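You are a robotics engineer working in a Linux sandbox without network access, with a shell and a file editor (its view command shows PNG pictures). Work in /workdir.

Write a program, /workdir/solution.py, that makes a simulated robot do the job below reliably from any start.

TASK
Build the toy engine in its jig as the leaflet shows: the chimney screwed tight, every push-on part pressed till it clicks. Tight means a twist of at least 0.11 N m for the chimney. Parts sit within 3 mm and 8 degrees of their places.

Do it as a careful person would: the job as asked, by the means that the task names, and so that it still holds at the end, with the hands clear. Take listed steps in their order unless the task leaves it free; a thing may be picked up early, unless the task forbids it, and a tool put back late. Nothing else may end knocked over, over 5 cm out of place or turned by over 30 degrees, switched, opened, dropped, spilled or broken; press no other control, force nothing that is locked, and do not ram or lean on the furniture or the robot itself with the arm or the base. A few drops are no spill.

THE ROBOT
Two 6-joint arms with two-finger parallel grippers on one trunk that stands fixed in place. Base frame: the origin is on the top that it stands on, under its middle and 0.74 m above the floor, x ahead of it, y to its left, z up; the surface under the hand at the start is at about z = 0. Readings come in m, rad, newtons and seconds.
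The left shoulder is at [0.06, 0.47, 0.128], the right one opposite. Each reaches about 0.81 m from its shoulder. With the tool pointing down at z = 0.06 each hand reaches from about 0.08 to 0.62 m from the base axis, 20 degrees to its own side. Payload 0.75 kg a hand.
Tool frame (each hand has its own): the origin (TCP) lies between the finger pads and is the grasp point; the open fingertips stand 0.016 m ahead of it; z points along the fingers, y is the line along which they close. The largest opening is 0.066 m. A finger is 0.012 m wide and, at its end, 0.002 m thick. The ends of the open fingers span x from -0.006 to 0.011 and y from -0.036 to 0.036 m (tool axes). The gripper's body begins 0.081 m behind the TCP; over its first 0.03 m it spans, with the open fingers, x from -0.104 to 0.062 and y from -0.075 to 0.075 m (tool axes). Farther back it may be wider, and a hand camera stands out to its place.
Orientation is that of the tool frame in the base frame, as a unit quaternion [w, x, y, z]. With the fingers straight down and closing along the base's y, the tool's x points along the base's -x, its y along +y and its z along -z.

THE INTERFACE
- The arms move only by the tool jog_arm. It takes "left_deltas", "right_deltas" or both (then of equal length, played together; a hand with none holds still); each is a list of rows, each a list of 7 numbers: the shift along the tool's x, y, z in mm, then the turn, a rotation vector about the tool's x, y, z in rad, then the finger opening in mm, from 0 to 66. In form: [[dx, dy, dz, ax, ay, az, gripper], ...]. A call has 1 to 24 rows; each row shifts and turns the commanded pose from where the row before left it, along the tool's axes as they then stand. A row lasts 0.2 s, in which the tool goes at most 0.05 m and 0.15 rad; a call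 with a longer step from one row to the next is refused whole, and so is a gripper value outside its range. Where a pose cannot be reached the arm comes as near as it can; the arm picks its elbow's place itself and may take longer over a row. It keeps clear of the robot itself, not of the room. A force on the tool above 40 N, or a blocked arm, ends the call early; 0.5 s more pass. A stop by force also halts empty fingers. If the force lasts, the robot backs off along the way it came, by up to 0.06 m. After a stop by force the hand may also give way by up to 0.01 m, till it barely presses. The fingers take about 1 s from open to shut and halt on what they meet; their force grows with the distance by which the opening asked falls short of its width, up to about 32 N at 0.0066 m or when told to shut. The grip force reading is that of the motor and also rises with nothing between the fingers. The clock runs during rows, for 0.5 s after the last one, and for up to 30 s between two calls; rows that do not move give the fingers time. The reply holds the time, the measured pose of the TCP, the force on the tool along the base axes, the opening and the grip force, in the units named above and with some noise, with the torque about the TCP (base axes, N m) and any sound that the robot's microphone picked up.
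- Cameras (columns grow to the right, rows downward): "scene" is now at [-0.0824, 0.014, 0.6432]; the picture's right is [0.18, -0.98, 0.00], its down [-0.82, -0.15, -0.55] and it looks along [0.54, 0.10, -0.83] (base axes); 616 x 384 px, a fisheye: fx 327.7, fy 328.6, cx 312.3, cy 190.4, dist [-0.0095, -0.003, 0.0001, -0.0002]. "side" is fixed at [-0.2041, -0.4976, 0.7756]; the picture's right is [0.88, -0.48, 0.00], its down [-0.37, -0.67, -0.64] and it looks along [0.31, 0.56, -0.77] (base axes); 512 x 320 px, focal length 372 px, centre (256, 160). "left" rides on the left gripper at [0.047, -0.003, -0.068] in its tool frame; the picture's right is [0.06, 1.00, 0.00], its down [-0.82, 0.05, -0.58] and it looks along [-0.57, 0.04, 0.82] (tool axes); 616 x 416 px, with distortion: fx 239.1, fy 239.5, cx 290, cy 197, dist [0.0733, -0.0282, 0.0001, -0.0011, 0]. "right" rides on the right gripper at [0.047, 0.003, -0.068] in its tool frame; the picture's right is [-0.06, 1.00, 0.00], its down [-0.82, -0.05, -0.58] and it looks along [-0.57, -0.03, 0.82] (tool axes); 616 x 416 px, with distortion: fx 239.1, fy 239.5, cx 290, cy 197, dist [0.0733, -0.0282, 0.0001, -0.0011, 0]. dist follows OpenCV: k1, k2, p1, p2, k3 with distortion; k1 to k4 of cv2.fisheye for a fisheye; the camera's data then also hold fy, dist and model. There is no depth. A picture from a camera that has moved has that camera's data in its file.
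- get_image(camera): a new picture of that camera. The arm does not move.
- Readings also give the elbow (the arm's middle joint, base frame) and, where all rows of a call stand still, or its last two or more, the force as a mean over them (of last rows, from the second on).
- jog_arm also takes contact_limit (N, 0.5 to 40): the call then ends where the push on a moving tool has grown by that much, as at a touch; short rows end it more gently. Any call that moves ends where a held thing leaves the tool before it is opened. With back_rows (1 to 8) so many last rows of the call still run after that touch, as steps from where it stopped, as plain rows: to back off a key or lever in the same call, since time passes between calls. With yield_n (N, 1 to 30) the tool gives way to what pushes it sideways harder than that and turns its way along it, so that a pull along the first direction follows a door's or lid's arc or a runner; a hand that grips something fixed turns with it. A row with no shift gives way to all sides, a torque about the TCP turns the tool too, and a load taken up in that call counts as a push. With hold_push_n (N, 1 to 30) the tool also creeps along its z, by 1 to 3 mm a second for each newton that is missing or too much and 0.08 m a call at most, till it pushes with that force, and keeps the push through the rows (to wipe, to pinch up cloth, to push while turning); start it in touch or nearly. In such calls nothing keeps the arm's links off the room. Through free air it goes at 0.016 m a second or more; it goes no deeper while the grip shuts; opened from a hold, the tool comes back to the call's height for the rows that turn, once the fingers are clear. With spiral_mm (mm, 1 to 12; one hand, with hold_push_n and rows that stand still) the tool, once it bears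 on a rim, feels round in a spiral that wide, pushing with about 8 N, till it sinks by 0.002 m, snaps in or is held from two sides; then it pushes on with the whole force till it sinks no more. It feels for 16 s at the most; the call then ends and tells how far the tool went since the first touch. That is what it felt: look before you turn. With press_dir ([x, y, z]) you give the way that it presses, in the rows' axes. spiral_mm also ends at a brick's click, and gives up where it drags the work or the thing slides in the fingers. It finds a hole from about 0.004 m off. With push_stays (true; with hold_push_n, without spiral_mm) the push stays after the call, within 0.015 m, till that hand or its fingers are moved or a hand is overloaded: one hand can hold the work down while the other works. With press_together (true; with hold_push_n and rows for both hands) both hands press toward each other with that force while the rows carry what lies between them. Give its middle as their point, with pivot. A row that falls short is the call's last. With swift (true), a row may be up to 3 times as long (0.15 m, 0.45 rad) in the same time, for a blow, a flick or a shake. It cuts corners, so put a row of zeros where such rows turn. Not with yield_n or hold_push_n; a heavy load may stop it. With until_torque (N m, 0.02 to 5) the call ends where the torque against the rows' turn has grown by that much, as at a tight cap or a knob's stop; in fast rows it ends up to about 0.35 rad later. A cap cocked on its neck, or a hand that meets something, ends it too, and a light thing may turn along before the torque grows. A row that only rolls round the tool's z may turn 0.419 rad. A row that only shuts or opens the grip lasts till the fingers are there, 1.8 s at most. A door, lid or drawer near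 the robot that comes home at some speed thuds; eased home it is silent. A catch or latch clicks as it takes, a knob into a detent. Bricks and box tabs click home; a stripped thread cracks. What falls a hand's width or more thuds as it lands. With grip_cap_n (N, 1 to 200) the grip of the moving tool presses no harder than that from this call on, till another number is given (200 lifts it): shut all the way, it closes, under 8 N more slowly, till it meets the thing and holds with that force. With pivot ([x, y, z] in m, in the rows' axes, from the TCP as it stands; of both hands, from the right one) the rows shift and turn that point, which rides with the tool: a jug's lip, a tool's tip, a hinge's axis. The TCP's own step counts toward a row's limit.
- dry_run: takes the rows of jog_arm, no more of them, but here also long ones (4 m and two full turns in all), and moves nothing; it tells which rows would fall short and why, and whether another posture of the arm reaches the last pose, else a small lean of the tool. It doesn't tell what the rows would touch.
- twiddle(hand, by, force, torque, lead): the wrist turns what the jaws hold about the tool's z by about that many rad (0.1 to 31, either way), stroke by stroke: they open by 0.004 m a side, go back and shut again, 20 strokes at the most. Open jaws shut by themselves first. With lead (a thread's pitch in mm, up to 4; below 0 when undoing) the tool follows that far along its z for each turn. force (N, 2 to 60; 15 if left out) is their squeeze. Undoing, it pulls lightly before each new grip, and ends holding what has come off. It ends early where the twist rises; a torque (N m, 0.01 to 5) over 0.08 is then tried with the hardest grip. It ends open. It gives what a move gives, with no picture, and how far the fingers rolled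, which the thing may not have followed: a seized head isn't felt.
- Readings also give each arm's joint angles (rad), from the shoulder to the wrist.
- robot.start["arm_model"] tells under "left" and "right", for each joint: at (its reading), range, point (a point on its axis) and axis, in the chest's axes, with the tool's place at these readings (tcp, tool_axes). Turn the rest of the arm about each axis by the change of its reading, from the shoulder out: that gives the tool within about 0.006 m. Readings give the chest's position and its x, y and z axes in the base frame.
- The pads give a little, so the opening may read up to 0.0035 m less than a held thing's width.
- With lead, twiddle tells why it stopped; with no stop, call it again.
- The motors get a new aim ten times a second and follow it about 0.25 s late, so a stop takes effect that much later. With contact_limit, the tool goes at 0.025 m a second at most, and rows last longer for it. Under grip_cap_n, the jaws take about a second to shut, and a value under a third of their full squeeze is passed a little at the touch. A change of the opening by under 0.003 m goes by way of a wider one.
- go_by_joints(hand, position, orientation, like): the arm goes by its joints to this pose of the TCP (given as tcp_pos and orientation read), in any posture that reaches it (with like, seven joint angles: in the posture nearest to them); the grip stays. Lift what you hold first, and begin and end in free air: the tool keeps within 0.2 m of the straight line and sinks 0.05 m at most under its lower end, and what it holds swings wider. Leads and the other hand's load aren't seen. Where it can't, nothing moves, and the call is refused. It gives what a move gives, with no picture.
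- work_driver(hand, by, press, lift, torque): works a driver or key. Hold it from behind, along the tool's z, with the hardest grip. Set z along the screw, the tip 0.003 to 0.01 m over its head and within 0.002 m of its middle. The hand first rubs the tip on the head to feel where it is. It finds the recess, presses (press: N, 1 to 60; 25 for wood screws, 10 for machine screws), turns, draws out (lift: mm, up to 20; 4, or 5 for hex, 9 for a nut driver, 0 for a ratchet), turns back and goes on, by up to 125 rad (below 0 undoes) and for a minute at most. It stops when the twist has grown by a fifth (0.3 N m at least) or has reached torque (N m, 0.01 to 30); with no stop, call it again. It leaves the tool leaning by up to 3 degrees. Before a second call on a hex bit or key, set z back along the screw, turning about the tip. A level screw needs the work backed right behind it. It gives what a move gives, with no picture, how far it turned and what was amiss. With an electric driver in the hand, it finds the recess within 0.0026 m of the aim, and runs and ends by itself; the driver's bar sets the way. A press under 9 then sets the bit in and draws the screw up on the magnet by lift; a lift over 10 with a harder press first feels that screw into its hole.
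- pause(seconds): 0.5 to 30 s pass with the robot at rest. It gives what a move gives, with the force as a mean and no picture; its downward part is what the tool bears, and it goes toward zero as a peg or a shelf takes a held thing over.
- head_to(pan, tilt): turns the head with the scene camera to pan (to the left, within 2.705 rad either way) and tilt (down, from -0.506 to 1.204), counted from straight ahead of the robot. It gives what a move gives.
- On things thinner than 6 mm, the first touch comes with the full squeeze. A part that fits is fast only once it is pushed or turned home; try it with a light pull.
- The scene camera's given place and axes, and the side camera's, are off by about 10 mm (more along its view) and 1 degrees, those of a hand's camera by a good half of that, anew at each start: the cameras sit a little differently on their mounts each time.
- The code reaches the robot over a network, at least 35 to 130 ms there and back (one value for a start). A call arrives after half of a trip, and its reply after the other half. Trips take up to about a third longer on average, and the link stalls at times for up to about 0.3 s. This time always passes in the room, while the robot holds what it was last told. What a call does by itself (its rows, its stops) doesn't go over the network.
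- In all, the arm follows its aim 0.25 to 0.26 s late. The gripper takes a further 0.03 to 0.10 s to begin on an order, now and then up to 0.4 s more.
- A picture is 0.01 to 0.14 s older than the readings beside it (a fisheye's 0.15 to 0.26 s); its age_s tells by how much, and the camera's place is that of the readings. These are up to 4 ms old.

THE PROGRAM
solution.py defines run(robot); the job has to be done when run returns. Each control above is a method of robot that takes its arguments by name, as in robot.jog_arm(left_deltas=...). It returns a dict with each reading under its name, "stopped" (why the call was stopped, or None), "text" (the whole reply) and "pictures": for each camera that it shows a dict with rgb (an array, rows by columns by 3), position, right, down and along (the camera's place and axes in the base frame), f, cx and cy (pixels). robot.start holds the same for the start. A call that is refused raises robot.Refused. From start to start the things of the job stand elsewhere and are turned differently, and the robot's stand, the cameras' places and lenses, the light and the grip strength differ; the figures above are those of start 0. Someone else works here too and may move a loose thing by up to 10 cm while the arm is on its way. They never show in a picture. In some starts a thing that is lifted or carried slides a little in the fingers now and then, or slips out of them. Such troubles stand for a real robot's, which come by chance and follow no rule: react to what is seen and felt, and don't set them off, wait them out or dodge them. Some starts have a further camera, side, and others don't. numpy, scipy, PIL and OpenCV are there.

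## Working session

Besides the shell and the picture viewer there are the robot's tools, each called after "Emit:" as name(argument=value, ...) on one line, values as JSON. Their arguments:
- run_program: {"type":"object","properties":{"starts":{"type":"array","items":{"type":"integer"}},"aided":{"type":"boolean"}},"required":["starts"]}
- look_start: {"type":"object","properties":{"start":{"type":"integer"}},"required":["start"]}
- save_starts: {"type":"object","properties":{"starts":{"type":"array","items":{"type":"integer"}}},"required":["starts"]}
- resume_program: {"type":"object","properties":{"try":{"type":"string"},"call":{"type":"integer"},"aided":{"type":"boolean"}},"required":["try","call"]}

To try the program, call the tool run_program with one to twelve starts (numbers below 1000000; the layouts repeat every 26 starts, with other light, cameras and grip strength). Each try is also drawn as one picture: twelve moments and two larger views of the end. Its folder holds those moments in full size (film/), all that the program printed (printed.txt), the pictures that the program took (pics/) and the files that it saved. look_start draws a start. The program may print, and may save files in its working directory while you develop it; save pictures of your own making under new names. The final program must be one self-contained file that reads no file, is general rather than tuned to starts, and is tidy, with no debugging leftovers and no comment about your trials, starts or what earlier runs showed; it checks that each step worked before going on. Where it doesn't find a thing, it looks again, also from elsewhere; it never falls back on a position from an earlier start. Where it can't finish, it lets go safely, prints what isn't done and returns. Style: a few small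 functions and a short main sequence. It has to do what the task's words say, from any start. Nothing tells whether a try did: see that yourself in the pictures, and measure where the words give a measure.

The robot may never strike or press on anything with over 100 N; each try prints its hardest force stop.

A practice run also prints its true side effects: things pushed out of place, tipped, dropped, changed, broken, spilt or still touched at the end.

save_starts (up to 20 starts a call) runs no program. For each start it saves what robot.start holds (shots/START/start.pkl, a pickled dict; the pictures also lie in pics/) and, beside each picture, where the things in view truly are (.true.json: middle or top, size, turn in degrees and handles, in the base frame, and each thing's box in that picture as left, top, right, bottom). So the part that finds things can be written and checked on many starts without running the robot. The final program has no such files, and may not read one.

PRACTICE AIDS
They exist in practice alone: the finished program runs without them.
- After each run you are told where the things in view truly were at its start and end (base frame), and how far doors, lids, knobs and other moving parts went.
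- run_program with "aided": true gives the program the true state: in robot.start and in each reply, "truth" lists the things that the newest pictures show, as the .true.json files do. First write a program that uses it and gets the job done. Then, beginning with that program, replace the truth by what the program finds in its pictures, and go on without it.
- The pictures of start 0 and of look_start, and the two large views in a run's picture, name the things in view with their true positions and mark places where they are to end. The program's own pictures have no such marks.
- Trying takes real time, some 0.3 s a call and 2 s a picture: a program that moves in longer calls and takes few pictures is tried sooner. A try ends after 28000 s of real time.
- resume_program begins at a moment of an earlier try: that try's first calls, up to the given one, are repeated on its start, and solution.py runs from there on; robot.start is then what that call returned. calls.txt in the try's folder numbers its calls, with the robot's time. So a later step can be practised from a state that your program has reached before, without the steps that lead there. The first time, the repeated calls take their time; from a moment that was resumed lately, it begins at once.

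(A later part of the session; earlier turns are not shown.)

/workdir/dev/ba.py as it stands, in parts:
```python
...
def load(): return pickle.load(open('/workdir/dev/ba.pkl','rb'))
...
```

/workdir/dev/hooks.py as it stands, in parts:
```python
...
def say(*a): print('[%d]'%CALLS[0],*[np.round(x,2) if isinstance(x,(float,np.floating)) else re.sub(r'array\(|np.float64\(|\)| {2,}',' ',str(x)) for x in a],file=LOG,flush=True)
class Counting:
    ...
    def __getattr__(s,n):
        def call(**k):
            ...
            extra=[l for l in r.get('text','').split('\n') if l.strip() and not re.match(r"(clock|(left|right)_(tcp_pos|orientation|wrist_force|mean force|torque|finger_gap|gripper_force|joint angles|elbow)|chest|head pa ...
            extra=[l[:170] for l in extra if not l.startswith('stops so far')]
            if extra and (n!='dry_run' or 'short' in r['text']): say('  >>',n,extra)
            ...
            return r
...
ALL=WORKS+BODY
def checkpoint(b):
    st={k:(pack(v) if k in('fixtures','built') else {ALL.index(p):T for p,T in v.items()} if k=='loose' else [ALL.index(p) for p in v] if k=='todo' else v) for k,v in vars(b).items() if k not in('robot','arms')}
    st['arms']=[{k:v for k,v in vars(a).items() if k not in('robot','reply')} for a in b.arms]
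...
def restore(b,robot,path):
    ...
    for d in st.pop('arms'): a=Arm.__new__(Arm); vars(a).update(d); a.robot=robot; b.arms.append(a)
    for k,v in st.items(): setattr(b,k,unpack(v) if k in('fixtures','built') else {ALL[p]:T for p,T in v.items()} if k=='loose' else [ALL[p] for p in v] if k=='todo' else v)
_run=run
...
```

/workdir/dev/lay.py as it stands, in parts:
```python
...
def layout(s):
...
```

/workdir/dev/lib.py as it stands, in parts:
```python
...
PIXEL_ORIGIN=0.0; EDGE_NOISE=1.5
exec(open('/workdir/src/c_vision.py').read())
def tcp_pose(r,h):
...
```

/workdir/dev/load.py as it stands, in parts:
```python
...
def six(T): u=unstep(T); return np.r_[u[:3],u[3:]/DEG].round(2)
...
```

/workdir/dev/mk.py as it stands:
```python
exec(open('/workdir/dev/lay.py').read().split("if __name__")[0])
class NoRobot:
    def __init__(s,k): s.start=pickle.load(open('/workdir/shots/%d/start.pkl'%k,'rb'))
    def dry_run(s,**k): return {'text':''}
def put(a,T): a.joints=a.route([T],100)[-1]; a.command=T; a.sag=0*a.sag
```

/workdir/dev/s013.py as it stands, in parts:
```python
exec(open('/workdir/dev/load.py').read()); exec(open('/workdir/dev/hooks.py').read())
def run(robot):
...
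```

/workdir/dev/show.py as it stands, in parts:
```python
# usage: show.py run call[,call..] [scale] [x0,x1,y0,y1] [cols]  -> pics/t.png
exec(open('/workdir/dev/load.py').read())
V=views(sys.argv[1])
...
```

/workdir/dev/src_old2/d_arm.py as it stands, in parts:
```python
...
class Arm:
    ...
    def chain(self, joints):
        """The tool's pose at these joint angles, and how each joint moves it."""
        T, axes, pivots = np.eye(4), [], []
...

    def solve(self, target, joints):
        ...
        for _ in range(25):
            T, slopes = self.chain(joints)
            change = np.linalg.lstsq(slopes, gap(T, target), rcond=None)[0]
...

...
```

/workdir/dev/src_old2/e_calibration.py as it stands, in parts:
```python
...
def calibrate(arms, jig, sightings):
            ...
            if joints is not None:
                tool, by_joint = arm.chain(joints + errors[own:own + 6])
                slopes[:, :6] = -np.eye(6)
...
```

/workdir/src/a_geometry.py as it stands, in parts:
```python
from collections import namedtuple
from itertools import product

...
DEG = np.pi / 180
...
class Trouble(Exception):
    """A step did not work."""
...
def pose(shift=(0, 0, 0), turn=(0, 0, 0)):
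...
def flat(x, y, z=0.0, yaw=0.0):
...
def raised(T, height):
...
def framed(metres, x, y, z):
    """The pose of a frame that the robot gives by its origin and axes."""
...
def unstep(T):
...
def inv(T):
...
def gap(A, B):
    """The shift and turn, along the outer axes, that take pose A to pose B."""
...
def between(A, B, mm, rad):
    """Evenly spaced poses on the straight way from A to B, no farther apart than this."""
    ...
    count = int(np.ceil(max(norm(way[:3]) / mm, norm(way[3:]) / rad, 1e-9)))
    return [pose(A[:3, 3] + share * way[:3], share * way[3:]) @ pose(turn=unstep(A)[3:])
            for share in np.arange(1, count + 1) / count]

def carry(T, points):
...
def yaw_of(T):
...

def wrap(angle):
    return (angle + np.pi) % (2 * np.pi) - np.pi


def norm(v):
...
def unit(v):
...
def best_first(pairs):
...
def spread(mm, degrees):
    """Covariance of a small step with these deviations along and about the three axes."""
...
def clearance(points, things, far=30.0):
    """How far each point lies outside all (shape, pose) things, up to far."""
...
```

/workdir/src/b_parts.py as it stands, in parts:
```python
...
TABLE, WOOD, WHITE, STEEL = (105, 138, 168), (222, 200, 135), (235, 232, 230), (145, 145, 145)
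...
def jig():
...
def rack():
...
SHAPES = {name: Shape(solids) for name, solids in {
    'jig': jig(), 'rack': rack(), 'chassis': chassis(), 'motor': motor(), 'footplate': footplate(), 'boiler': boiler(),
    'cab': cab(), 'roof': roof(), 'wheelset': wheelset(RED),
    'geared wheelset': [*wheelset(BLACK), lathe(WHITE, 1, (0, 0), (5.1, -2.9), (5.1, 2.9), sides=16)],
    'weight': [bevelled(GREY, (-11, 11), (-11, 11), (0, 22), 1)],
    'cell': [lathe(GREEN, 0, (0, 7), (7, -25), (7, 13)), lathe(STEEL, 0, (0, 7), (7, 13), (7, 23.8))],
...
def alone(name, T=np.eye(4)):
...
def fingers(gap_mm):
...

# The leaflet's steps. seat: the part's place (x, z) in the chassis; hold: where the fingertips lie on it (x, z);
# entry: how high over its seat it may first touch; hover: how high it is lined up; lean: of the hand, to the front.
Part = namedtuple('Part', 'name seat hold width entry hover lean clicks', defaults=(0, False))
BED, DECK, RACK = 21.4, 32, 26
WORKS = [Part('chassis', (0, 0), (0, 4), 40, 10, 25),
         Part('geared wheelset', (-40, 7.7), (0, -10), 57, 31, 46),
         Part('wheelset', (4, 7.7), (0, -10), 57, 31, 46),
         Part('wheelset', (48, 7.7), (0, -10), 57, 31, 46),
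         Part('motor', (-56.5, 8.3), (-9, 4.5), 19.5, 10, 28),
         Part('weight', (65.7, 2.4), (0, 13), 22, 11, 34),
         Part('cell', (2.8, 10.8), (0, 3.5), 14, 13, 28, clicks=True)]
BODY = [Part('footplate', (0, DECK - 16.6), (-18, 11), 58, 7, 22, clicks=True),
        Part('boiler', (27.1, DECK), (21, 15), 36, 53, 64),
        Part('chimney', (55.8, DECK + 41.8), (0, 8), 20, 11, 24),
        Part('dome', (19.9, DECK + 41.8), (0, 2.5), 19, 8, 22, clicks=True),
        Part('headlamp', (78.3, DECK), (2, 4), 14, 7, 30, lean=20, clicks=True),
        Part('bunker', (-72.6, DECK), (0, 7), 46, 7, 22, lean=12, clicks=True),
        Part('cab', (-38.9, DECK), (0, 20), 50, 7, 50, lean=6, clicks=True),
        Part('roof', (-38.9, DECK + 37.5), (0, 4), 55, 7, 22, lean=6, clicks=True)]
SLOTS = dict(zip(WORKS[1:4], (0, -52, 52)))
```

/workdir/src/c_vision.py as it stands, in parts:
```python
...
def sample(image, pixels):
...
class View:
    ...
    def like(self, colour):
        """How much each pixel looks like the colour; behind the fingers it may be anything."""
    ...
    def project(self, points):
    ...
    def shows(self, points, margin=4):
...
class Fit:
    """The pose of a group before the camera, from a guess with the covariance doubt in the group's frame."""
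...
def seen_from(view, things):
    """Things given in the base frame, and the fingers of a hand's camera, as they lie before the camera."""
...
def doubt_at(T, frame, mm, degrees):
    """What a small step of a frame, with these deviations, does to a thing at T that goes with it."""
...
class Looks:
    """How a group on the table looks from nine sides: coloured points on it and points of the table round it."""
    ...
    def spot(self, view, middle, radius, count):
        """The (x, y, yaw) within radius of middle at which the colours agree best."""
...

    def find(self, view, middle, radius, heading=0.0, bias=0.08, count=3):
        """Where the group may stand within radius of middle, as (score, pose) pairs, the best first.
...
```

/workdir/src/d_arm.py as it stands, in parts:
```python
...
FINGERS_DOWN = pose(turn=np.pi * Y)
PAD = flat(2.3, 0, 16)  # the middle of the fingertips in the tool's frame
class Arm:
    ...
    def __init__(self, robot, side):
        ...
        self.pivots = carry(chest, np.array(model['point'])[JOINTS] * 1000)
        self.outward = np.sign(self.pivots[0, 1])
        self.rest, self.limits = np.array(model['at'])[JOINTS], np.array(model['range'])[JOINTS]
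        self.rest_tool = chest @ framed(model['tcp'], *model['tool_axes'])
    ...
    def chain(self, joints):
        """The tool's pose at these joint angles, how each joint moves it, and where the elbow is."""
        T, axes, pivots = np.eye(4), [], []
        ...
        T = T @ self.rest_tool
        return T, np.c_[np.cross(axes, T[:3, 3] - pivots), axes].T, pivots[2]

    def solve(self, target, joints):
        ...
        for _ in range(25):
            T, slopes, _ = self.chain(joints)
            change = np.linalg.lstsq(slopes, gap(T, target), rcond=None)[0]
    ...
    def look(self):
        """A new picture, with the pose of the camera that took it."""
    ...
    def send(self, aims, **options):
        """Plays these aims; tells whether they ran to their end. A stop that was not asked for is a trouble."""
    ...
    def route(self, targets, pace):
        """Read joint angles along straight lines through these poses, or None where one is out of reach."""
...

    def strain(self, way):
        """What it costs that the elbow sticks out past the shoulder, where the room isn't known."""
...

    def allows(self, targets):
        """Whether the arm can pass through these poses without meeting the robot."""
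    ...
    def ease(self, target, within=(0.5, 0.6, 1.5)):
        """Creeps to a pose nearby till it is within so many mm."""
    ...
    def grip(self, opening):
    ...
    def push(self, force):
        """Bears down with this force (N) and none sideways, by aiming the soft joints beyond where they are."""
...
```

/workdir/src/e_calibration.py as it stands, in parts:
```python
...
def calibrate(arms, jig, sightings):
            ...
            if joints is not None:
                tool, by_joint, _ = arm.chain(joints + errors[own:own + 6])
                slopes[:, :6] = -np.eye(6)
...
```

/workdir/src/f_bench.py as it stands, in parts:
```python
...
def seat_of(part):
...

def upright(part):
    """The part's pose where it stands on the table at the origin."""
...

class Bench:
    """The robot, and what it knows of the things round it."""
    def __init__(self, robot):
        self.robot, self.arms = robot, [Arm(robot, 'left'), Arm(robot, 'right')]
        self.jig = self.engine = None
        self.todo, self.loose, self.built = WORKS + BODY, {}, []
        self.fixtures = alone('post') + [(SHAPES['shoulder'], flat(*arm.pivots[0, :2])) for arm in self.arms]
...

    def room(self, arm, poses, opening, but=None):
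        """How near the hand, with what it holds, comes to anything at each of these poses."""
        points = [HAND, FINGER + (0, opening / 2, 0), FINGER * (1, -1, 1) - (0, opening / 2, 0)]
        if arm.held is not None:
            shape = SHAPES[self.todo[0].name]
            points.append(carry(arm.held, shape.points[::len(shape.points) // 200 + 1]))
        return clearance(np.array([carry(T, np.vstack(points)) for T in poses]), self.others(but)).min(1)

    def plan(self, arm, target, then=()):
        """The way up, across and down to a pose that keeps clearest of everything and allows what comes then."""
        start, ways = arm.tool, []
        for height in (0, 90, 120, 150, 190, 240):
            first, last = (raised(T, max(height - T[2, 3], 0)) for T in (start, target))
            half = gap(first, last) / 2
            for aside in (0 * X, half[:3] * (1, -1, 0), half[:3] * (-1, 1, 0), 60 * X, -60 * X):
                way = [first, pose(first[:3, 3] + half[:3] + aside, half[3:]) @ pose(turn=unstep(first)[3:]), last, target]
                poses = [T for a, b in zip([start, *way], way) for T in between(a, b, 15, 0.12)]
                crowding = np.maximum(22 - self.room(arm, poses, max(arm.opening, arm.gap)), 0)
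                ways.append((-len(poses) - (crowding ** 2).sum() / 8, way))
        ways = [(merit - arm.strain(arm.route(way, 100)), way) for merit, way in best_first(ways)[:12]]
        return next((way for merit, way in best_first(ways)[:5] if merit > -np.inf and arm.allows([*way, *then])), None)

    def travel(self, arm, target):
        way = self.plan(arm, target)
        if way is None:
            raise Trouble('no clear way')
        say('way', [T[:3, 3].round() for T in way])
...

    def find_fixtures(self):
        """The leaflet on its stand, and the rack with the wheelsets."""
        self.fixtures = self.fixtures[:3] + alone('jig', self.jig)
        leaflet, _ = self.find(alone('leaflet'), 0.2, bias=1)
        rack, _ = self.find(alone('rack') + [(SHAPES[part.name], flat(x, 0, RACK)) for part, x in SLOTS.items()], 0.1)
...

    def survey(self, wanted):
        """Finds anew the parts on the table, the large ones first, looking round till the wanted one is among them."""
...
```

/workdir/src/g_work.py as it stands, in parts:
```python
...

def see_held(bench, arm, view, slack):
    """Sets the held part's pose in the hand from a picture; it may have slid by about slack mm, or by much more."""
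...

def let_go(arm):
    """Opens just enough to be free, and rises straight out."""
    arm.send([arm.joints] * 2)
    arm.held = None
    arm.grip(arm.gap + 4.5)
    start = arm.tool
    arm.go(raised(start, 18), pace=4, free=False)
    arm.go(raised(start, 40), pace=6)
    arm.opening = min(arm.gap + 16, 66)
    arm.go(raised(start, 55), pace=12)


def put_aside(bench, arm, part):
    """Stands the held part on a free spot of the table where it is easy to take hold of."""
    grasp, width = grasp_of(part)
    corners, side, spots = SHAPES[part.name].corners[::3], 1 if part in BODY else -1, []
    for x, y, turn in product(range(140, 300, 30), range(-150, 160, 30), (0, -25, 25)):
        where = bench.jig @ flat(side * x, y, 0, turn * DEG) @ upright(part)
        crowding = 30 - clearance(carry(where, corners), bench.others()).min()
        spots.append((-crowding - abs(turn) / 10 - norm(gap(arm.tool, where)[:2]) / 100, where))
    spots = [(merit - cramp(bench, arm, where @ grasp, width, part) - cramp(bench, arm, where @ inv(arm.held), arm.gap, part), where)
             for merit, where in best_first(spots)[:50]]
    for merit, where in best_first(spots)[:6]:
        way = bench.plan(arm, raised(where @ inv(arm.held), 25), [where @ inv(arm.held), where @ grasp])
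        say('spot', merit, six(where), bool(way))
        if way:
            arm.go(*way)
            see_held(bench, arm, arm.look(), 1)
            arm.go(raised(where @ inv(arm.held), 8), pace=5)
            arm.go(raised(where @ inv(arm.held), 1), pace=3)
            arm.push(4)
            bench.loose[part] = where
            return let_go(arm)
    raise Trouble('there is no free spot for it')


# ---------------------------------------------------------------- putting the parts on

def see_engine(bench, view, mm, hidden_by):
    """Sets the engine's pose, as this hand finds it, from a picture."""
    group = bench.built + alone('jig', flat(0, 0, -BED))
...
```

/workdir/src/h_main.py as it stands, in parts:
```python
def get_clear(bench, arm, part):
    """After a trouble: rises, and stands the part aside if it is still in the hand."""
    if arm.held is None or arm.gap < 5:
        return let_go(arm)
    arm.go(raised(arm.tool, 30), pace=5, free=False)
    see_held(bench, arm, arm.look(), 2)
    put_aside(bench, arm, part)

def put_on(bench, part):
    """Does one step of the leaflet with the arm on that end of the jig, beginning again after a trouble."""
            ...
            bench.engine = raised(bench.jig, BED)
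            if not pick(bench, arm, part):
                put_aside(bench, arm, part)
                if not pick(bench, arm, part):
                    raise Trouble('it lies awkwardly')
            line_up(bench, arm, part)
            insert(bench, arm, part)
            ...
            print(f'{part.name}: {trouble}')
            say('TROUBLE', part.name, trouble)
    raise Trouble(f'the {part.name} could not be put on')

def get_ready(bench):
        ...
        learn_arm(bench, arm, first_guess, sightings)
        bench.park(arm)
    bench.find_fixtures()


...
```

View /workdir/pics/t.png

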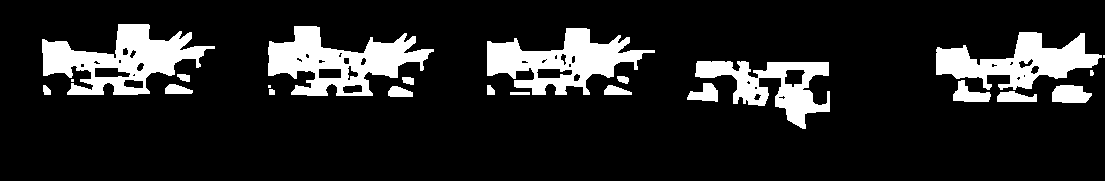

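```bash
cd /workdir; python - <<'E'
s=open('src/a_geometry.py').read()
s=s.replace("from itertools import product","from functools import cache\nfrom itertools import product")
s=s.replace('''def wrap(angle):
    return (angle + np.pi) % (2 * np.pi) - np.pi
''','''def tilt_of(T):
    return np.arccos(np.clip(T[2, 2], -1, 1))


def turned(T, turn):
    """The pose turned about its own origin, by a rotation vector along the outer axes."""
    return pose(T[:3, 3], turn) @ pose(-T[:3, 3]) @ T
''')
s=s.replace('''    return [pose(A[:3, 3] + share * way[:3], share * way[3:]) @ pose(turn=unstep(A)[3:])
            for share in np.arange(1, count + 1) / count]''','''    return [pose(share * way[:3]) @ turned(A, share * way[3:]) for share in np.arange(1, count + 1) / count]''')
open('src/a_geometry.py','w').write(s)
open('dev/load.py','a').write("def wrap(angle): return (angle + np.pi) % (2 * np.pi) - np.pi\n")

s=open('src/b_parts.py').read()
a=s.index("# The leaflet's steps.")
s=s[:a]+'''# The leaflet's steps. seat: the part's place (x, z) in the chassis; hold: where the fingertips lie on it (x, z);
# entry: how high over its seat it may first touch; hover: how high it is lined up;
# leans: by how many degrees the hand may lean to the front as it puts the part on, the best first.
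Part = namedtuple('Part', 'name seat hold width entry hover leans clicks', defaults=(False,))
BED, DECK, RACK = 21.4, 32, 26
WORKS = [Part('chassis', (0, 0), (0, 4), 40, 10, 25, (0, 10, 20, 28, -10)),
         Part('geared wheelset', (-40, 7.7), (0, -10), 57, 31, 46, (0,)),
         Part('wheelset', (4, 7.7), (0, -10), 57, 31, 46, (0,)),
         Part('wheelset', (48, 7.7), (0, -10), 57, 31, 46, (0,)),
         Part('motor', (-56.5, 8.3), (-9, 4.5), 19.5, 10, 28, (0, 12)),
         Part('weight', (65.7, 2.4), (0, 13), 22, 11, 34, (0, -12)),
         Part('cell', (2.8, 10.8), (0, 3.5), 14, 13, 28, (0, 10, 18), True)]
BODY = [Part('footplate', (0, DECK - 16.6), (-18, 11), 58, 7, 22, (0, 10, 20, -8), True),
        Part('boiler', (27.1, DECK), (21, 15), 36, 53, 64, (0, 10)),
        Part('chimney', (55.8, DECK + 41.8), (0, 8), 20, 11, 24, (0,)),
        Part('dome', (19.9, DECK + 41.8), (0, 2.5), 19, 8, 22, (0,), True),
        Part('headlamp', (78.3, DECK), (2, 3), 14, 7, 30, (20,), True),
        Part('bunker', (-72.6, DECK), (0, 6), 46, 7, 22, (12, 20), True),
        Part('cab', (-38.9, DECK), (0, 20), 50, 7, 50, (6, 16), True),
        Part('roof', (-38.9, DECK + 37.5), (0, 3.5), 55, 7, 22, (6, 16), True)]
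SLOTS = dict(zip(WORKS[1:4], (0, -52, 52)))


def middle_of(name):
    corners = SHAPES[name].corners
    return (corners.min(0) + corners.max(0)) / 2


@cache
def twins(name):
    """The turns that bring a part onto itself."""
    spin = np.arange(0, 360, 6)[:, None] * DEG
    turns = {'cell': spin * X, 'chimney': spin * Z, 'dome': spin * Z, 'motor': spin[::30] * X,
             'weight': Rotation.create_group('O').as_rotvec()}.get(name, spin[::60] * Z)
    if 'wheelset' in name:
        turns = np.vstack([spin * Y, np.pi * (np.cos(spin / 2) * X + np.sin(spin / 2) * Z)])
    if name in ('bunker', 'cab', 'roof'):
        turns = spin[::30] * Z
    return np.array([pose(middle_of(name), turn) @ pose(-middle_of(name)) for turn in turns])


@cache
def rests(name):
    """The poses in which a part can lie on the table at the origin, the upright one first."""
    corners = SHAPES[name].corners
    planes, found = ConvexHull(corners).equations, [flat(0, 0, -corners[:, 2].min())]
    heights = -planes @ np.r_[SHAPES[name].points.mean(0), 1]
    for down in (Y, -Y, Z, X, -X):
        lowest = np.where(planes[:, :3] @ down > 0.8, heights, np.inf).argmin()
        T = pose(-planes[lowest, 3] * -Z, Rotation.align_vectors([-Z], [planes[lowest, :3]])[0].as_rotvec())
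        T = raised(T, -carry(T, corners)[:, 2].min())
        if heights[lowest] < 3.2 * heights.min() and all(((T @ twins(name))[:, 2, :3] @ R[2, :3]).max() < 0.9 for R in found):
            found.append(T)
    return found
'''
s=s.replace("pose(-planes[lowest, 3] * -Z, Rotation","pose(turn=Rotation")
open('src/b_parts.py','w').write(s)

s=open('src/c_vision.py').read()
a=s.index("    def find(self, view")
s=s[:a]+'''    def judge(self, view, T):
        """Fits the group that stands near T on the table; gives a score and its pose."""
        doubt = doubt_at(T, view.pose, (0.1, 0.1, 6), 0.2) + spread(np.array([1, 1, 0.5]) * (2 + self.size / 40), (0.5, 0.5, 7))
        fit = Fit(view, self.group, inv(view.pose) @ T, doubt, view.fingers)
        T = view.pose @ fit.pose
        x, y, _ = view.pose[:3, 3] + (T - view.pose)[:3, 3] * view.pose[2, 3] / (view.pose - T)[2, 3]
        return fit.quality * self.merit(view, np.array([[x, y, yaw_of(T)]]))[0], flat(x, y, 0, yaw_of(T))

    def find(self, view, middle, radius, heading=0.0, bias=0.08, count=3):
        """Where the group may stand within radius of middle, as (score, pose) pairs, the best first.

        Turns near to heading are favoured by the share bias.
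        """
        found = []
        for place in self.spot(view, middle, radius, count):
            tries = place + np.outer(range(4), Z) * np.pi / 2
            merits = self.merit(view, tries)
            rivals = [self.judge(view, flat(x, y, 0, yaw)) for x, y, yaw in tries[merits > 0.75 * merits.max()]]
            found += best_first((score * (1 + bias * np.cos(yaw_of(T) - heading)), T) for score, T in rivals)[:1]
        return best_first(found)
'''
open('src/c_vision.py','w').write(s)

s=open('src/d_arm.py').read()
s=s.replace("how each joint moves it, and where the elbow is.","and how each joint moves it.").replace("angles, and how","angles, and how").replace(", axes].T, pivots[2]",", axes].T").replace("T, slopes, _ = ","T, slopes = ")
s=s.replace("        self.outward = np.sign(self.pivots[0, 1])\n","        self.outward, self.elbow_room = np.sign(self.pivots[0, 1]), 40\n")
a=s.index("    def strain("); b=s.index("    def allows(")
s=s[:a]+'''    def strain(self, poses):
        """What each pose costs for a nearly straight arm, or for an elbow that sticks out past the table."""
        shoulder, elbow, _, wrist = self.pivots[1:5]
        upper, fore, hand = norm(np.diff([shoulder, elbow, wrist, self.rest_tool[:3, 3]], axis=0))
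        way = np.array(poses)[:, :3] @ (0, 0, -hand, 1) - shoulder
        span, level = norm(way), norm(way[:, :2])
        rise = np.arctan2(way[:, 2], level) + np.arccos(np.clip((upper ** 2 + span ** 2 - fore ** 2) / (2 * upper * span), -1, 1))
        out = self.outward * upper * np.cos(rise) * way[:, 1] / level - self.elbow_room
        return np.maximum(out + 35, 0) ** 2 / 25 + np.where(out > 0, np.inf, 0) + np.maximum(span + 20 - upper - fore, 0) ** 2 / 5

'''+s[b:]
open('src/d_arm.py','w').write(s)
s=open('src/e_calibration.py').read()
s=s.replace("tool, by_joint, _ =","tool, by_joint =")
open('src/e_calibration.py','w').write(s)

s=open('src/f_bench.py').read()
a=s.index("def upright("); b=s.index("class Bench")
s=s[:a]+'''@cache
def looks(name, rest):
    return Looks(alone(name, rests(name)[rest]))


'''+s[b:]
s=s.replace("self.todo, self.loose, self.built = WORKS + BODY, {}, []","self.todo, self.loose, self.fallen, self.built = WORKS + BODY, {}, set(), []")
s=s.replace("self.jig = self.engine = None","self.jig = self.engine = self.table = None")
a=s.index("    def room("); b=s.index("    def travel(")
s=s[:a]+'''    def room(self, arm, poses, opening, but=None):
        """How near the hand, with what it holds, comes to anything at each of these poses."""
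        points = [HAND, FINGER + (0, opening / 2, 0), FINGER * (1, -1, 1) - (0, opening / 2, 0)]
        if arm.held is not None and but is None:
            shape = SHAPES[self.todo[0].name]
            points.append(carry(arm.held, shape.points[::len(shape.points) // 200 + 1]))
        points = np.array([carry(T, np.vstack(points)) for T in poses])
        return np.minimum(clearance(points, self.others(but)).min(1), points[:, :len(HAND), 2].min(1) + 2)

    def plan(self, arm, target, then=()):
        """The way up, across and down to a pose that keeps clearest of everything and allows what comes then."""
        start, ways = arm.tool, []
        for height in (0, 75, 95, 120, 150, 190, 240):
            first, last = (raised(T, max(height - T[2, 3], 0)) for T in (start, target))
            half = gap(first, last) / 2
            away = unit((first[:3, 3] + half[:3] - arm.pivots[0]) * (1, 1, 0))
            for aside in (0 * X, half[:3] * (1, -1, 0), half[:3] * (-1, 1, 0), 60 * X, -60 * X, 50 * away, 110 * away):
                way = [first, pose(half[:3] + aside) @ turned(first, half[3:]), last, target]
                poses = [T for a, b in zip([start, *way], way) for T in between(a, b, 15, 0.12)]
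                strain = arm.strain(poses)[2:].sum() / 4
                if strain < np.inf:
                    crowding = np.maximum(22 - self.room(arm, poses, max(arm.opening, arm.gap)), 0)
                    ways.append((-len(poses) - strain - (crowding ** 2).sum() / 8, way))
        return next((way for _, way in best_first(ways)[:6] if arm.allows([*way, *then])), None)

'''+s[b:]
s=s.replace('''    def find_fixtures(self):
        """The leaflet on its stand, and the rack with the wheelsets."""
        self.fixtures = self.fixtures[:3] + alone('jig', self.jig)
''','''    def find_table(self):
        """The table's outline, which also tells how far the elbows may stick out."""
        view = next(self.head_views())
        grid = np.stack(np.meshgrid(np.arange(-700, 700, 10), np.arange(-900, 900, 10), [0]), -1)[:, :, 0]
        points = carry(inv(view.pose), grid)
        table = (sample(view.like(TABLE), view.project(points)) > 0.3) & view.shows(points)
        table = grid[cv2.morphologyEx(table.astype(np.uint8), cv2.MORPH_OPEN, np.ones((3, 3))) > 0, :2]
        self.table = ConvexHull(table).equations
        for arm in self.arms:
            arm.elbow_room = np.percentile(arm.outward * (table[:, 1] - arm.pivots[0, 1]), 99.7) - 85
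            say('elbow room', arm.elbow_room)

    def find_fixtures(self):
        """The leaflet on its stand, and the rack with the wheelsets."""
        self.fixtures = self.fixtures[:3] + alone('jig', self.jig)
''')
a=s.index("    def survey(")
s=s[:a]+'''    def spot(self, view, part, middle, radius):
        """Where a part may lie on the table in a picture, as (score, pose) pairs: upright, unless it has fallen."""
        return best_first((score, T @ rest) for i, rest in enumerate(rests(part.name)[:None if part in self.fallen else 1])
                          for score, T in looks(part.name, i).find(view, middle, radius, yaw_of(self.jig)))

    def survey(self, wanted):
        """Finds anew the parts on the table, the large ones first, looking round till the wanted one is among them."""
        self.loose = {part: T for part, T in self.loose.items() if part in SLOTS and part not in self.fallen}
        for view in self.head_views():
            for part in sorted(set(self.todo) - set(self.loose), key=lambda part: (-np.ptp(SHAPES[part.name].corners, axis=0).prod(), part)):
                for score, T in self.spot(view, part, self.jig[:3, 3], 520):
                    if score > 0.1 and clearance(carry(T, [middle_of(part.name)]), self.others())[0] > 6:
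                        say('survey', part.name, score, six(T))
                        self.loose[part] = T
                        break
            if wanted in self.loose:
                return
            self.fallen.add(wanted)
        raise Trouble('it is not to be seen')
'''
open('src/f_bench.py','w').write(s)

s=open('src/g_work.py').read()
a=s.index("ROUND = "); b=s.index("def see_held(")
s=s[:a]+'''# A way to take hold of a part: the part's pose, the tool's pose in its frame, its width between the fingers,
# and whether it can be put on like that.
Grasp = namedtuple('Grasp', 'part tool width final')
JAWS = np.array(list(product((-2, 2.3, 6.5), np.arange(-60, 60.1), range(-8, 17, 4))))


def final_tool(part, lean):
    """The tool's pose in the part's frame as it puts the part on; the chimney is held on the wrist's axis."""
    (x, z), facing = part.hold, np.pi * (part in BODY)
    tool = pose((x, 0, z + abs(lean) / 15), lean * DEG * Y) @ flat(0, 0, 0, facing) @ FINGERS_DOWN @ inv(PAD)
    return tool @ flat(PAD[0, 3] * (part.name == 'chimney'), 0)


def final_grasps(bench, arm, part, where):
    """(merit, grasp) for holding the part so that it can go straight on."""
    for (rank, lean), T in product(enumerate(part.leans), where @ twins(part.name)):
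        tool, seat = final_tool(part, lean), bench.engine @ seat_of(part)
        turn = gap(seat @ tool, T @ tool)[3:]
        if tilt_of(T @ tool @ FINGERS_DOWN) < 35 * DEG and abs(T[2, 1]) < 0.35:
            strain = arm.strain([raised(seat @ tool, part.hover + 8)])[0]
            yield 25 - 2 * rank - strain - 6 * norm(turn[:2]) - 30 * abs(T[2, 1]) - abs(turn[2]), Grasp(T, tool, part.width, True)


def other_grasps(part, where):
    """(merit, grasp) for holding the part anyhow, to stand it elsewhere: the more from its top the better."""
    where = max(where @ twins(part.name), key=lambda T: T[2, 2] - 2 * abs(T[2, 1]))
    middle, lowest = carry(where, middle_of(part.name)), carry(where, SHAPES[part.name].corners)[:, 2].min()
    for across, lean in product([*where[:3, :3].T, *-where[:3, :3].T], (0, -15, 15, -30, 30, -39, 44)):
        down = unit(across * across[2] - Z)
        if abs(across[2]) < 0.5:
            T = framed(middle / 1000, np.cross(across, down), across, down) @ pose(turn=-lean * DEG * Y)
            tool = inv(where) @ T @ flat(0, 0, min(10, (middle[2] - lowest - 3 - abs(lean) / 12) / -T[2, 2])) @ inv(PAD)
            inside = JAWS[clearance(carry(tool, JAWS), alone(part.name), 1) < 0.5, 1]
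            if len(inside) and np.ptp(inside) < 59:
                slant = tilt_of(tool @ FINGERS_DOWN) / DEG
                tool = tool @ flat(0, (inside.min() + inside.max()) / 2)
                yield -abs(lean) / 10 - slant / 10 - max(slant - 40, 0) / 2, Grasp(where, tool, np.ptp(inside), False)


def cramp(bench, arm, T, opening, part):
    """How awkward it is for the hand to come to this pose along its fingers."""
    poses = [T, T @ flat(0, 0, -35), T @ flat(0, 0, -70), raised(T, 50)]
    return arm.strain(poses).max() + max(10 - bench.room(arm, poses, min(opening, 66), part).min(), 0) ** 2 / 2


def hover_over(bench, arm, part):
    """Brings the open hand before the part, for the best grasp that the arm can take."""
    grasps = best_first([*final_grasps(bench, arm, part, bench.loose[part]), *other_grasps(part, bench.loose[part])])
    grasps = best_first((merit - cramp(bench, arm, grasp.part @ grasp.tool, grasp.width + 12, part), grasp) for merit, grasp in grasps)
    for merit, grasp in [pair for pair in grasps if pair[0] > -120][:12]:
        T, arm.opening = grasp.part @ grasp.tool, min(grasp.width + 12, 66)
        way = bench.plan(arm, T @ flat(0, 0, -70), [flat(x, y, -2) @ T for x, y in ((4, 4), (4, -4), (-4, -4), (-4, 4))])
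        say('grasp', merit, grasp.final, grasp.width, six(grasp.tool @ FINGERS_DOWN), way and [T[:3, 3].round() for T in way])
        if way:
            arm.go(*way)
            bench.loose[part] = grasp.part
            return grasp
    raise Trouble('the hand cannot get at it')


def see_loose(bench, view, part, mm):
    """Sets the loose part's pose from a picture; tells whether it shows there."""
    where, tilt = bench.loose[part], 2 * mm if part in bench.fallen else 0.4
    doubt = doubt_at(where, pose(carry(where, middle_of(part.name))), (mm, mm, 1 + tilt / 3), (tilt, tilt, mm))
    fit = Fit(view, alone(part.name), inv(view.pose) @ where, doubt, seen_from(view, bench.others(part)))
    bench.loose[part] = view.pose @ fit.pose
    say('see', part.name, fit.quality, fit.count, six(inv(where) @ bench.loose[part]))
    return fit.quality > 0.35


def look_again(bench, view, part):
    """Takes a better explanation of the picture, if there is one near where the part was thought to lie."""
    where = bench.loose[part]
    rest = np.argmax([((where @ twins(part.name))[:, 2, :3] @ R[2, :3]).max() for R in rests(part.name)])
    twin = max(where @ twins(part.name), key=lambda T: T[2, :3] @ rests(part.name)[rest][2, :3])
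    score, T = looks(part.name, rest).judge(view, flat(*twin[:2, 3], 0, yaw_of(twin @ inv(rests(part.name)[rest]))))
    found = best_first([(1.1 * score, T @ rests(part.name)[rest]), *bench.spot(view, part, where[:3, 3], 110)])
    say('near', score, [(round(score, 2), six(inv(where) @ T).round()) for score, T in found[:2]])
    if found[0][0] > 0.08:
        bench.loose[part] = min(found[0][1] @ twins(part.name), key=lambda T: norm(gap(where, T)[3:]))


def reach_for(bench, arm, part):
    """Follows the part to where it now lies, till the hand stands before it; gives the grasp."""
    for _ in range(5):
        if part not in bench.loose:
            bench.survey(part)
        grasp, view = hover_over(bench, arm, part), arm.look()
        if part not in SLOTS or part in bench.fallen:
            look_again(bench, view, part)
        if not see_loose(bench, view, part, 3):
            del bench.loose[part]
            bench.fallen.add(part)
        elif norm(gap(grasp.part, bench.loose[part]).reshape(2, 3) / ((10,), (8 * DEG,))).max() < 1:
            return grasp
    raise Trouble('it is not where it seemed to be')


def pick(bench, arm, part):
    """Picks the part up; tells whether it is held so that it can go on."""
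    grasp = reach_for(bench, arm, part)
    depth = min(-carry(inv(grasp.tool @ PAD), SHAPES[part.name].corners)[:, 2].min(), 32)
    for back in (depth + 8, 0):
        T = bench.loose[part] @ grasp.tool
        arm.go(T @ flat(0, 0, -back - 2), pace=10)
        arm.ease(T @ flat(0, 0, -back), (1, 1, 1))
        if back and not see_loose(bench, arm.look(), part, 1.5):
            raise Trouble('it has been moved')
    shift = gap(inv(grasp.tool), inv(arm.tool) @ bench.loose[part])[:3]
    arm.grip(0)
    say('gripped', arm.gap, shift)
    if not -4.5 < arm.gap - grasp.width < 3:
        raise Trouble('the fingers missed it')
    del bench.loose[part]
    arm.held = pose(shift * (1, 0, 1)) @ inv(grasp.tool)
    arm.go(raised(arm.tool, 30), pace=8)
    see_held(bench, arm, arm.look(), 1.5)
    return grasp.final


'''+s[b:]
a=s.index("def let_go("); b=s.index("# ---------------------------------------------------------------- putting the parts on")
s=s[:a]+'''def let_go(arm):
    """Opens just enough to be free, and draws the fingers straight out."""
    arm.send([arm.joints] * 2)
    arm.held = None
    arm.grip(arm.gap + 4.5)
    start = arm.tool
    arm.go(start @ flat(0, 0, -18), pace=4, free=False)
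    arm.go(start @ flat(0, 0, -40), pace=6)
    arm.opening = min(arm.gap + 16, 66)
    arm.go(start @ flat(0, 0, -55), pace=12)


def ways_to_stand(arm, part):
    """(merit, pose) for the held part at the origin: as near to upright as the hand's slant allows."""
    held = max(arm.held @ twins(part.name), key=lambda T: -T[2, 2])
    slant, corners = tilt_of(FINGERS_DOWN @ held), SHAPES[part.name].corners
    axis = unit(np.cross(inv(held)[:3, 2], -Z))
    for left, yaw in product({max(slant - most * DEG, 0) for most in (38, 44, 60, 75)}, (0, -25, 25, -90, 90, 180)):
        T = flat(0, 0, 0, yaw * DEG) @ pose(turn=left * axis)
        T = raised(T, -carry(T, corners)[:, 2].min())
        drop = max(8 - carry(T @ inv(held), HAND)[:, 2].min(), 0)
        heading = (T @ twins(part.name))[:, 0, 0].max()
        yield 8 * heading - left / DEG / 4 - drop / 2, raised(T, drop), held


def put_aside(bench, arm, part):
    """Stands the held part on a free spot of the table where it is easy to take hold of."""
    corners, side, spots = SHAPES[part.name].points[::15], 1 if part in BODY else -1, []
    for (merit, T, held), x, y in product(ways_to_stand(arm, part), range(130, 300, 30), range(-120, 160, 30)):
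        where = bench.jig @ flat(side * x, y) @ T
        points = carry(where, corners)
        inside = -(points[:, :2] @ bench.table[:, :2].T + bench.table[:, 2]).max()
        crowding = 30 - min(clearance(points, bench.others()).min(), inside - 15)
        spots.append((merit - crowding - arm.strain([where @ inv(held)])[0] - norm(gap(arm.tool, where)[:2]) / 100, where))
    spots = [(merit - cramp(bench, arm, where @ inv(held), arm.gap + 5, part)
              - min(cramp(bench, arm, flat(*where[:2, 3], 0, yaw_of(bench.jig)) @ rests(part.name)[0] @ final_tool(part, lean),
                          part.width + 12, part) for lean in part.leans[:2]), where) for merit, where in best_first(spots)[:250]]
    for merit, where in best_first(spots)[:12]:
        way = bench.plan(arm, raised(where @ inv(held), 25), [where @ inv(held)])
        say('spot', merit, six(where), bool(way))
        if way:
            arm.held = held
            arm.go(*way)
            see_held(bench, arm, arm.look(), 1)
            arm.go(raised(where @ inv(arm.held), 8), pace=5)
            arm.go(raised(where @ inv(arm.held), 1), pace=3)
            if carry(where, corners)[:, 2].min() < 4:
                arm.push(3)
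            bench.loose[part] = flat(*where[:2, 3], 0, yaw_of(where)) @ rests(part.name)[0]
            (bench.fallen.add if tilt_of(where) > 10 * DEG else bench.fallen.discard)(part)
            return let_go(arm)
    raise Trouble('there is no free spot for it')


'''+s[b:]
open('src/g_work.py','w').write(s)

s=open('src/h_main.py').read()
s=s.replace('''    if arm.held is None or arm.gap < 5:
        return let_go(arm)
''','''    if arm.held is None or arm.gap < 5:
        bench.fallen.add(part)
        return let_go(arm)
''')
s=s.replace('''            if not pick(bench, arm, part):
                put_aside(bench, arm, part)
                if not pick(bench, arm, part):
                    raise Trouble('it lies awkwardly')
''','''            take(bench, arm, part)
''')
s=s.replace('''def put_on(''','''def take(bench, arm, part):
    """Picks the part up, first righting or shifting it where it lies awkwardly."""
    for _ in range(4):
        if pick(bench, arm, part):
            return
        put_aside(bench, arm, part)
    raise Trouble('it lies awkwardly')


def put_on(''')
s=s.replace('''        bench.park(arm)
    bench.find_fixtures()''','''        bench.park(arm)
    bench.find_table()
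    bench.find_fixtures()''')
s=s.replace("""            say('TROUBLE', part.name, trouble)
""","""            say('TROUBLE', part.name, trouble, six(arm.tool), arm.gap)
""")
open('src/h_main.py','w').write(s)
s=open('dev/hooks.py').read()
s=s.replace("if k=='todo' else v) for","if k in('todo','fallen') else v) for").replace("[ALL[p] for p in v] if k=='todo' else v)","[ALL[p] for p in v] if k=='todo' else {ALL[p] for p in v} if k=='fallen' else v)")
s=s.replace("if not l.startswith('stops so far')","if not l.startswith(('stops so far','hardest press'))")
open('dev/hooks.py','w').write(s)
E
cat >> dev/mk.py <<'E'
def bench_for(k):
    b=Bench(NoRobot(k)); T=layout(k); G=T['geared wheelset']; rack=flat(*G[:2,3],0,yaw_of(G)); b.jig=rack@flat(240,25); b.engine=raised(b.jig,BED)
    b.fixtures+=alone('jig',b.jig)+alone('rack',rack)+(alone('leaflet',T['leaflet']) if 'leaflet' in T else [])
    b.table=ConvexHull(carry(b.jig,[(x,y,0) for x in (-620,900) for y in (-215,470)])[:,:2]).equations
    for p in WORKS+BODY: b.loose[p]=rack@flat(SLOTS[p],0,RACK) if p in SLOTS else T[p.name]
    for a in b.arms:
        a.elbow_room=max(carry(b.jig,[(-620,0,0),(900,0,0)])[:,1]*a.outward)-470-85
        put(a,flat(230,430*a.outward,260,-90*DEG*a.outward)@FINGERS_DOWN)
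        def go(*t,a=a,**k):
            w=a.route(t,35)
            if w is None: raise Trouble('oor')
            a.joints=w[-1]; a.command=t[-1]
        a.go=go; a.send=lambda *x,**k: True; a.look=lambda: None
    return b
E
cat > dev/plan1.py <<'E'
exec(open('/workdir/dev/mk.py').read())
see_held=lambda *a: None
LAST=[]
def say(*a): LAST.append(a)
for k in map(int,sys.argv[1].split(',')):
    b=bench_for(k); o=[]; t=time.time()
    for p in list(b.todo):
        idle,a=sorted(b.arms,key=lambda arm:(arm.pivots[0]@b.jig[:3,0])*(1 if p in BODY else -1))
        try:
            for i in range(3):
                g=hover_over(b,a,p); m=LAST[-1][1]; a.go(g.part@g.tool); a.gap=g.width; a.opening=0; a.held=inv(g.tool); del b.loose[p]; a.go(raised(a.tool,30))
                if m<15: o.append('%s %s%d l%d'%(p.name[:5],'F' if g.final else 'x',m,tilt_of(g.part@g.tool@FINGERS_DOWN)/DEG))
                if g.final: break
                put_aside(b,a,p); o.append('>(%d,%d) %d'%(*b.loose[p][:2,3],LAST[-1][1]))
            b.travel(a,over_seat(b,a,p,p.hover+8,y=42*np.sign(b.jig[:2,1]@b.jig[:2,3]))); a.go(over_seat(b,a,p,0)); let_go(a)
        except Trouble as e: o.append('%s FAIL %s'%(p.name,e)); a.held=None; b.loose.pop(p,0)
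        b.built+=alone(p.name,seat_of(p)); b.todo.remove(p)
    print(k,'%ds'%(time.time()-t),'; '.join(o),flush=True)
E
python - <<'E'
exec(open('/workdir/dev/load.py').read())
for p in WORKS+BODY: print(p.name,len(twins(p.name)),[R[2].round(1).tolist() for R in rests(p.name)])
E
(python dev/plan1.py 0,2,3,4,5,6,7 > /tmp/p1 2>&1 & python dev/plan1.py 10,17,18,20,22,24,16 > /tmp/p2 2>&1; wait; cat /tmp/p1 /tmp/p2)
```

```text
chassis 1 [[0.0, 0.0, 1.0, -0.0], [0.0, -1.0, 0.0, 20.0], [0.0, 1.0, 0.0, 20.0], [-0.0, 0.0, -1.0, 23.0]]
geared wheelset 120 [[0.0, 0.0, 1.0, 18.9], [0.0, -1.0, 0.0, 28.4]]
wheelset 120 [[0.0, 0.0, 1.0, 18.9], [0.0, -1.0, 0.0, 28.4]]
wheelset 120 [[0.0, 0.0, 1.0, 18.9], [0.0, -1.0, 0.0, 28.4]]
motor 2 [[0.0, 0.0, 1.0, -0.1], [0.0, -0.9, 0.5, 5.5], [0.0, 0.9, 0.5, 5.5], [1.0, 0.0, 0.0, 23.0]]
weight 24 [[0.0, 0.0, 1.0, -0.0]]
cell 60 [[0.0, 0.0, 1.0, -0.0]]
footplate 1 [[0.0, 0.0, 1.0, -0.0], [0.0, -0.9, -0.4, 33.3], [0.0, 0.9, -0.4, 33.3], [0.3, 0.0, -0.9, 47.1], [-0.9, 0.0, -0.4, 83.2]]
boiler 1 [[0.0, 0.0, 1.0, -0.0], [0.0, -0.9, -0.5, 29.9], [0.0, 0.9, -0.5, 29.9], [-0.1, 0.5, -0.8, 41.9], [-1.0, 0.0, 0.0, 43.3], [1.0, 0.0, 0.0, 44.0]]
chimney 60 [[0.0, 0.0, 1.0, -0.0], [0.3, -1.0, 0.1, 9.9], [-0.0, 0.0, -1.0, 28.9]]
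dome 60 [[0.0, 0.0, 1.0, -0.0], [0.3, -0.9, -0.3, 12.3], [0.2, 0.1, -1.0, 17.8]]
headlamp 1 [[0.0, 0.0, 1.0, -0.0], [0.0, -1.0, 0.0, 7.0], [0.0, 1.0, 0.0, 7.0], [-0.0, 0.0, -1.0, 18.0], [-1.0, 0.0, 0.0, 6.3], [1.0, 0.0, 0.0, 5.5]]
bunker 2 [[0.0, 0.0, 1.0, -0.0], [0.0, -1.0, 0.0, 23.0], [-0.0, 0.0, -1.0, 23.7], [-1.0, 0.0, 0.0, 11.4]]
cab 2 [[0.0, 0.0, 1.0, -0.0], [0.0, -1.0, 0.0, 25.0], [-0.0, 0.0, -1.0, 43.8], [-1.0, 0.0, 0.0, 19.0]]
roof 2 [[0.0, 0.0, 1.0, -0.0], [0.0, 0.0, -1.0, 14.3]]
0 31s cell F11 l21
2 30s boile F10 l10
3 31s 
4 38s cab x-2 l14; >(135,-260) 7
5 34s 
6 41s headl x-2 l14; >(135,-230) 7; headl x0 l0; >(135,-230) 7
7 30s 
10 31s 
17 32s chass F14 l19
18 37s 
20 35s 
22 33s 
24 36s chassis FAIL the hand cannot get at it; geared wheelset FAIL the hand cannot get at it; wheel x-6 l30; >(205,250) 6; cell F-4 l25; cell FAIL oor
16 36s chassis FAIL the hand cannot get at it; geared wheelset FAIL the hand cannot get at it; wheel x-6 l30; >(205,-250) 7; cell F0 l25; cell FAIL oor
```

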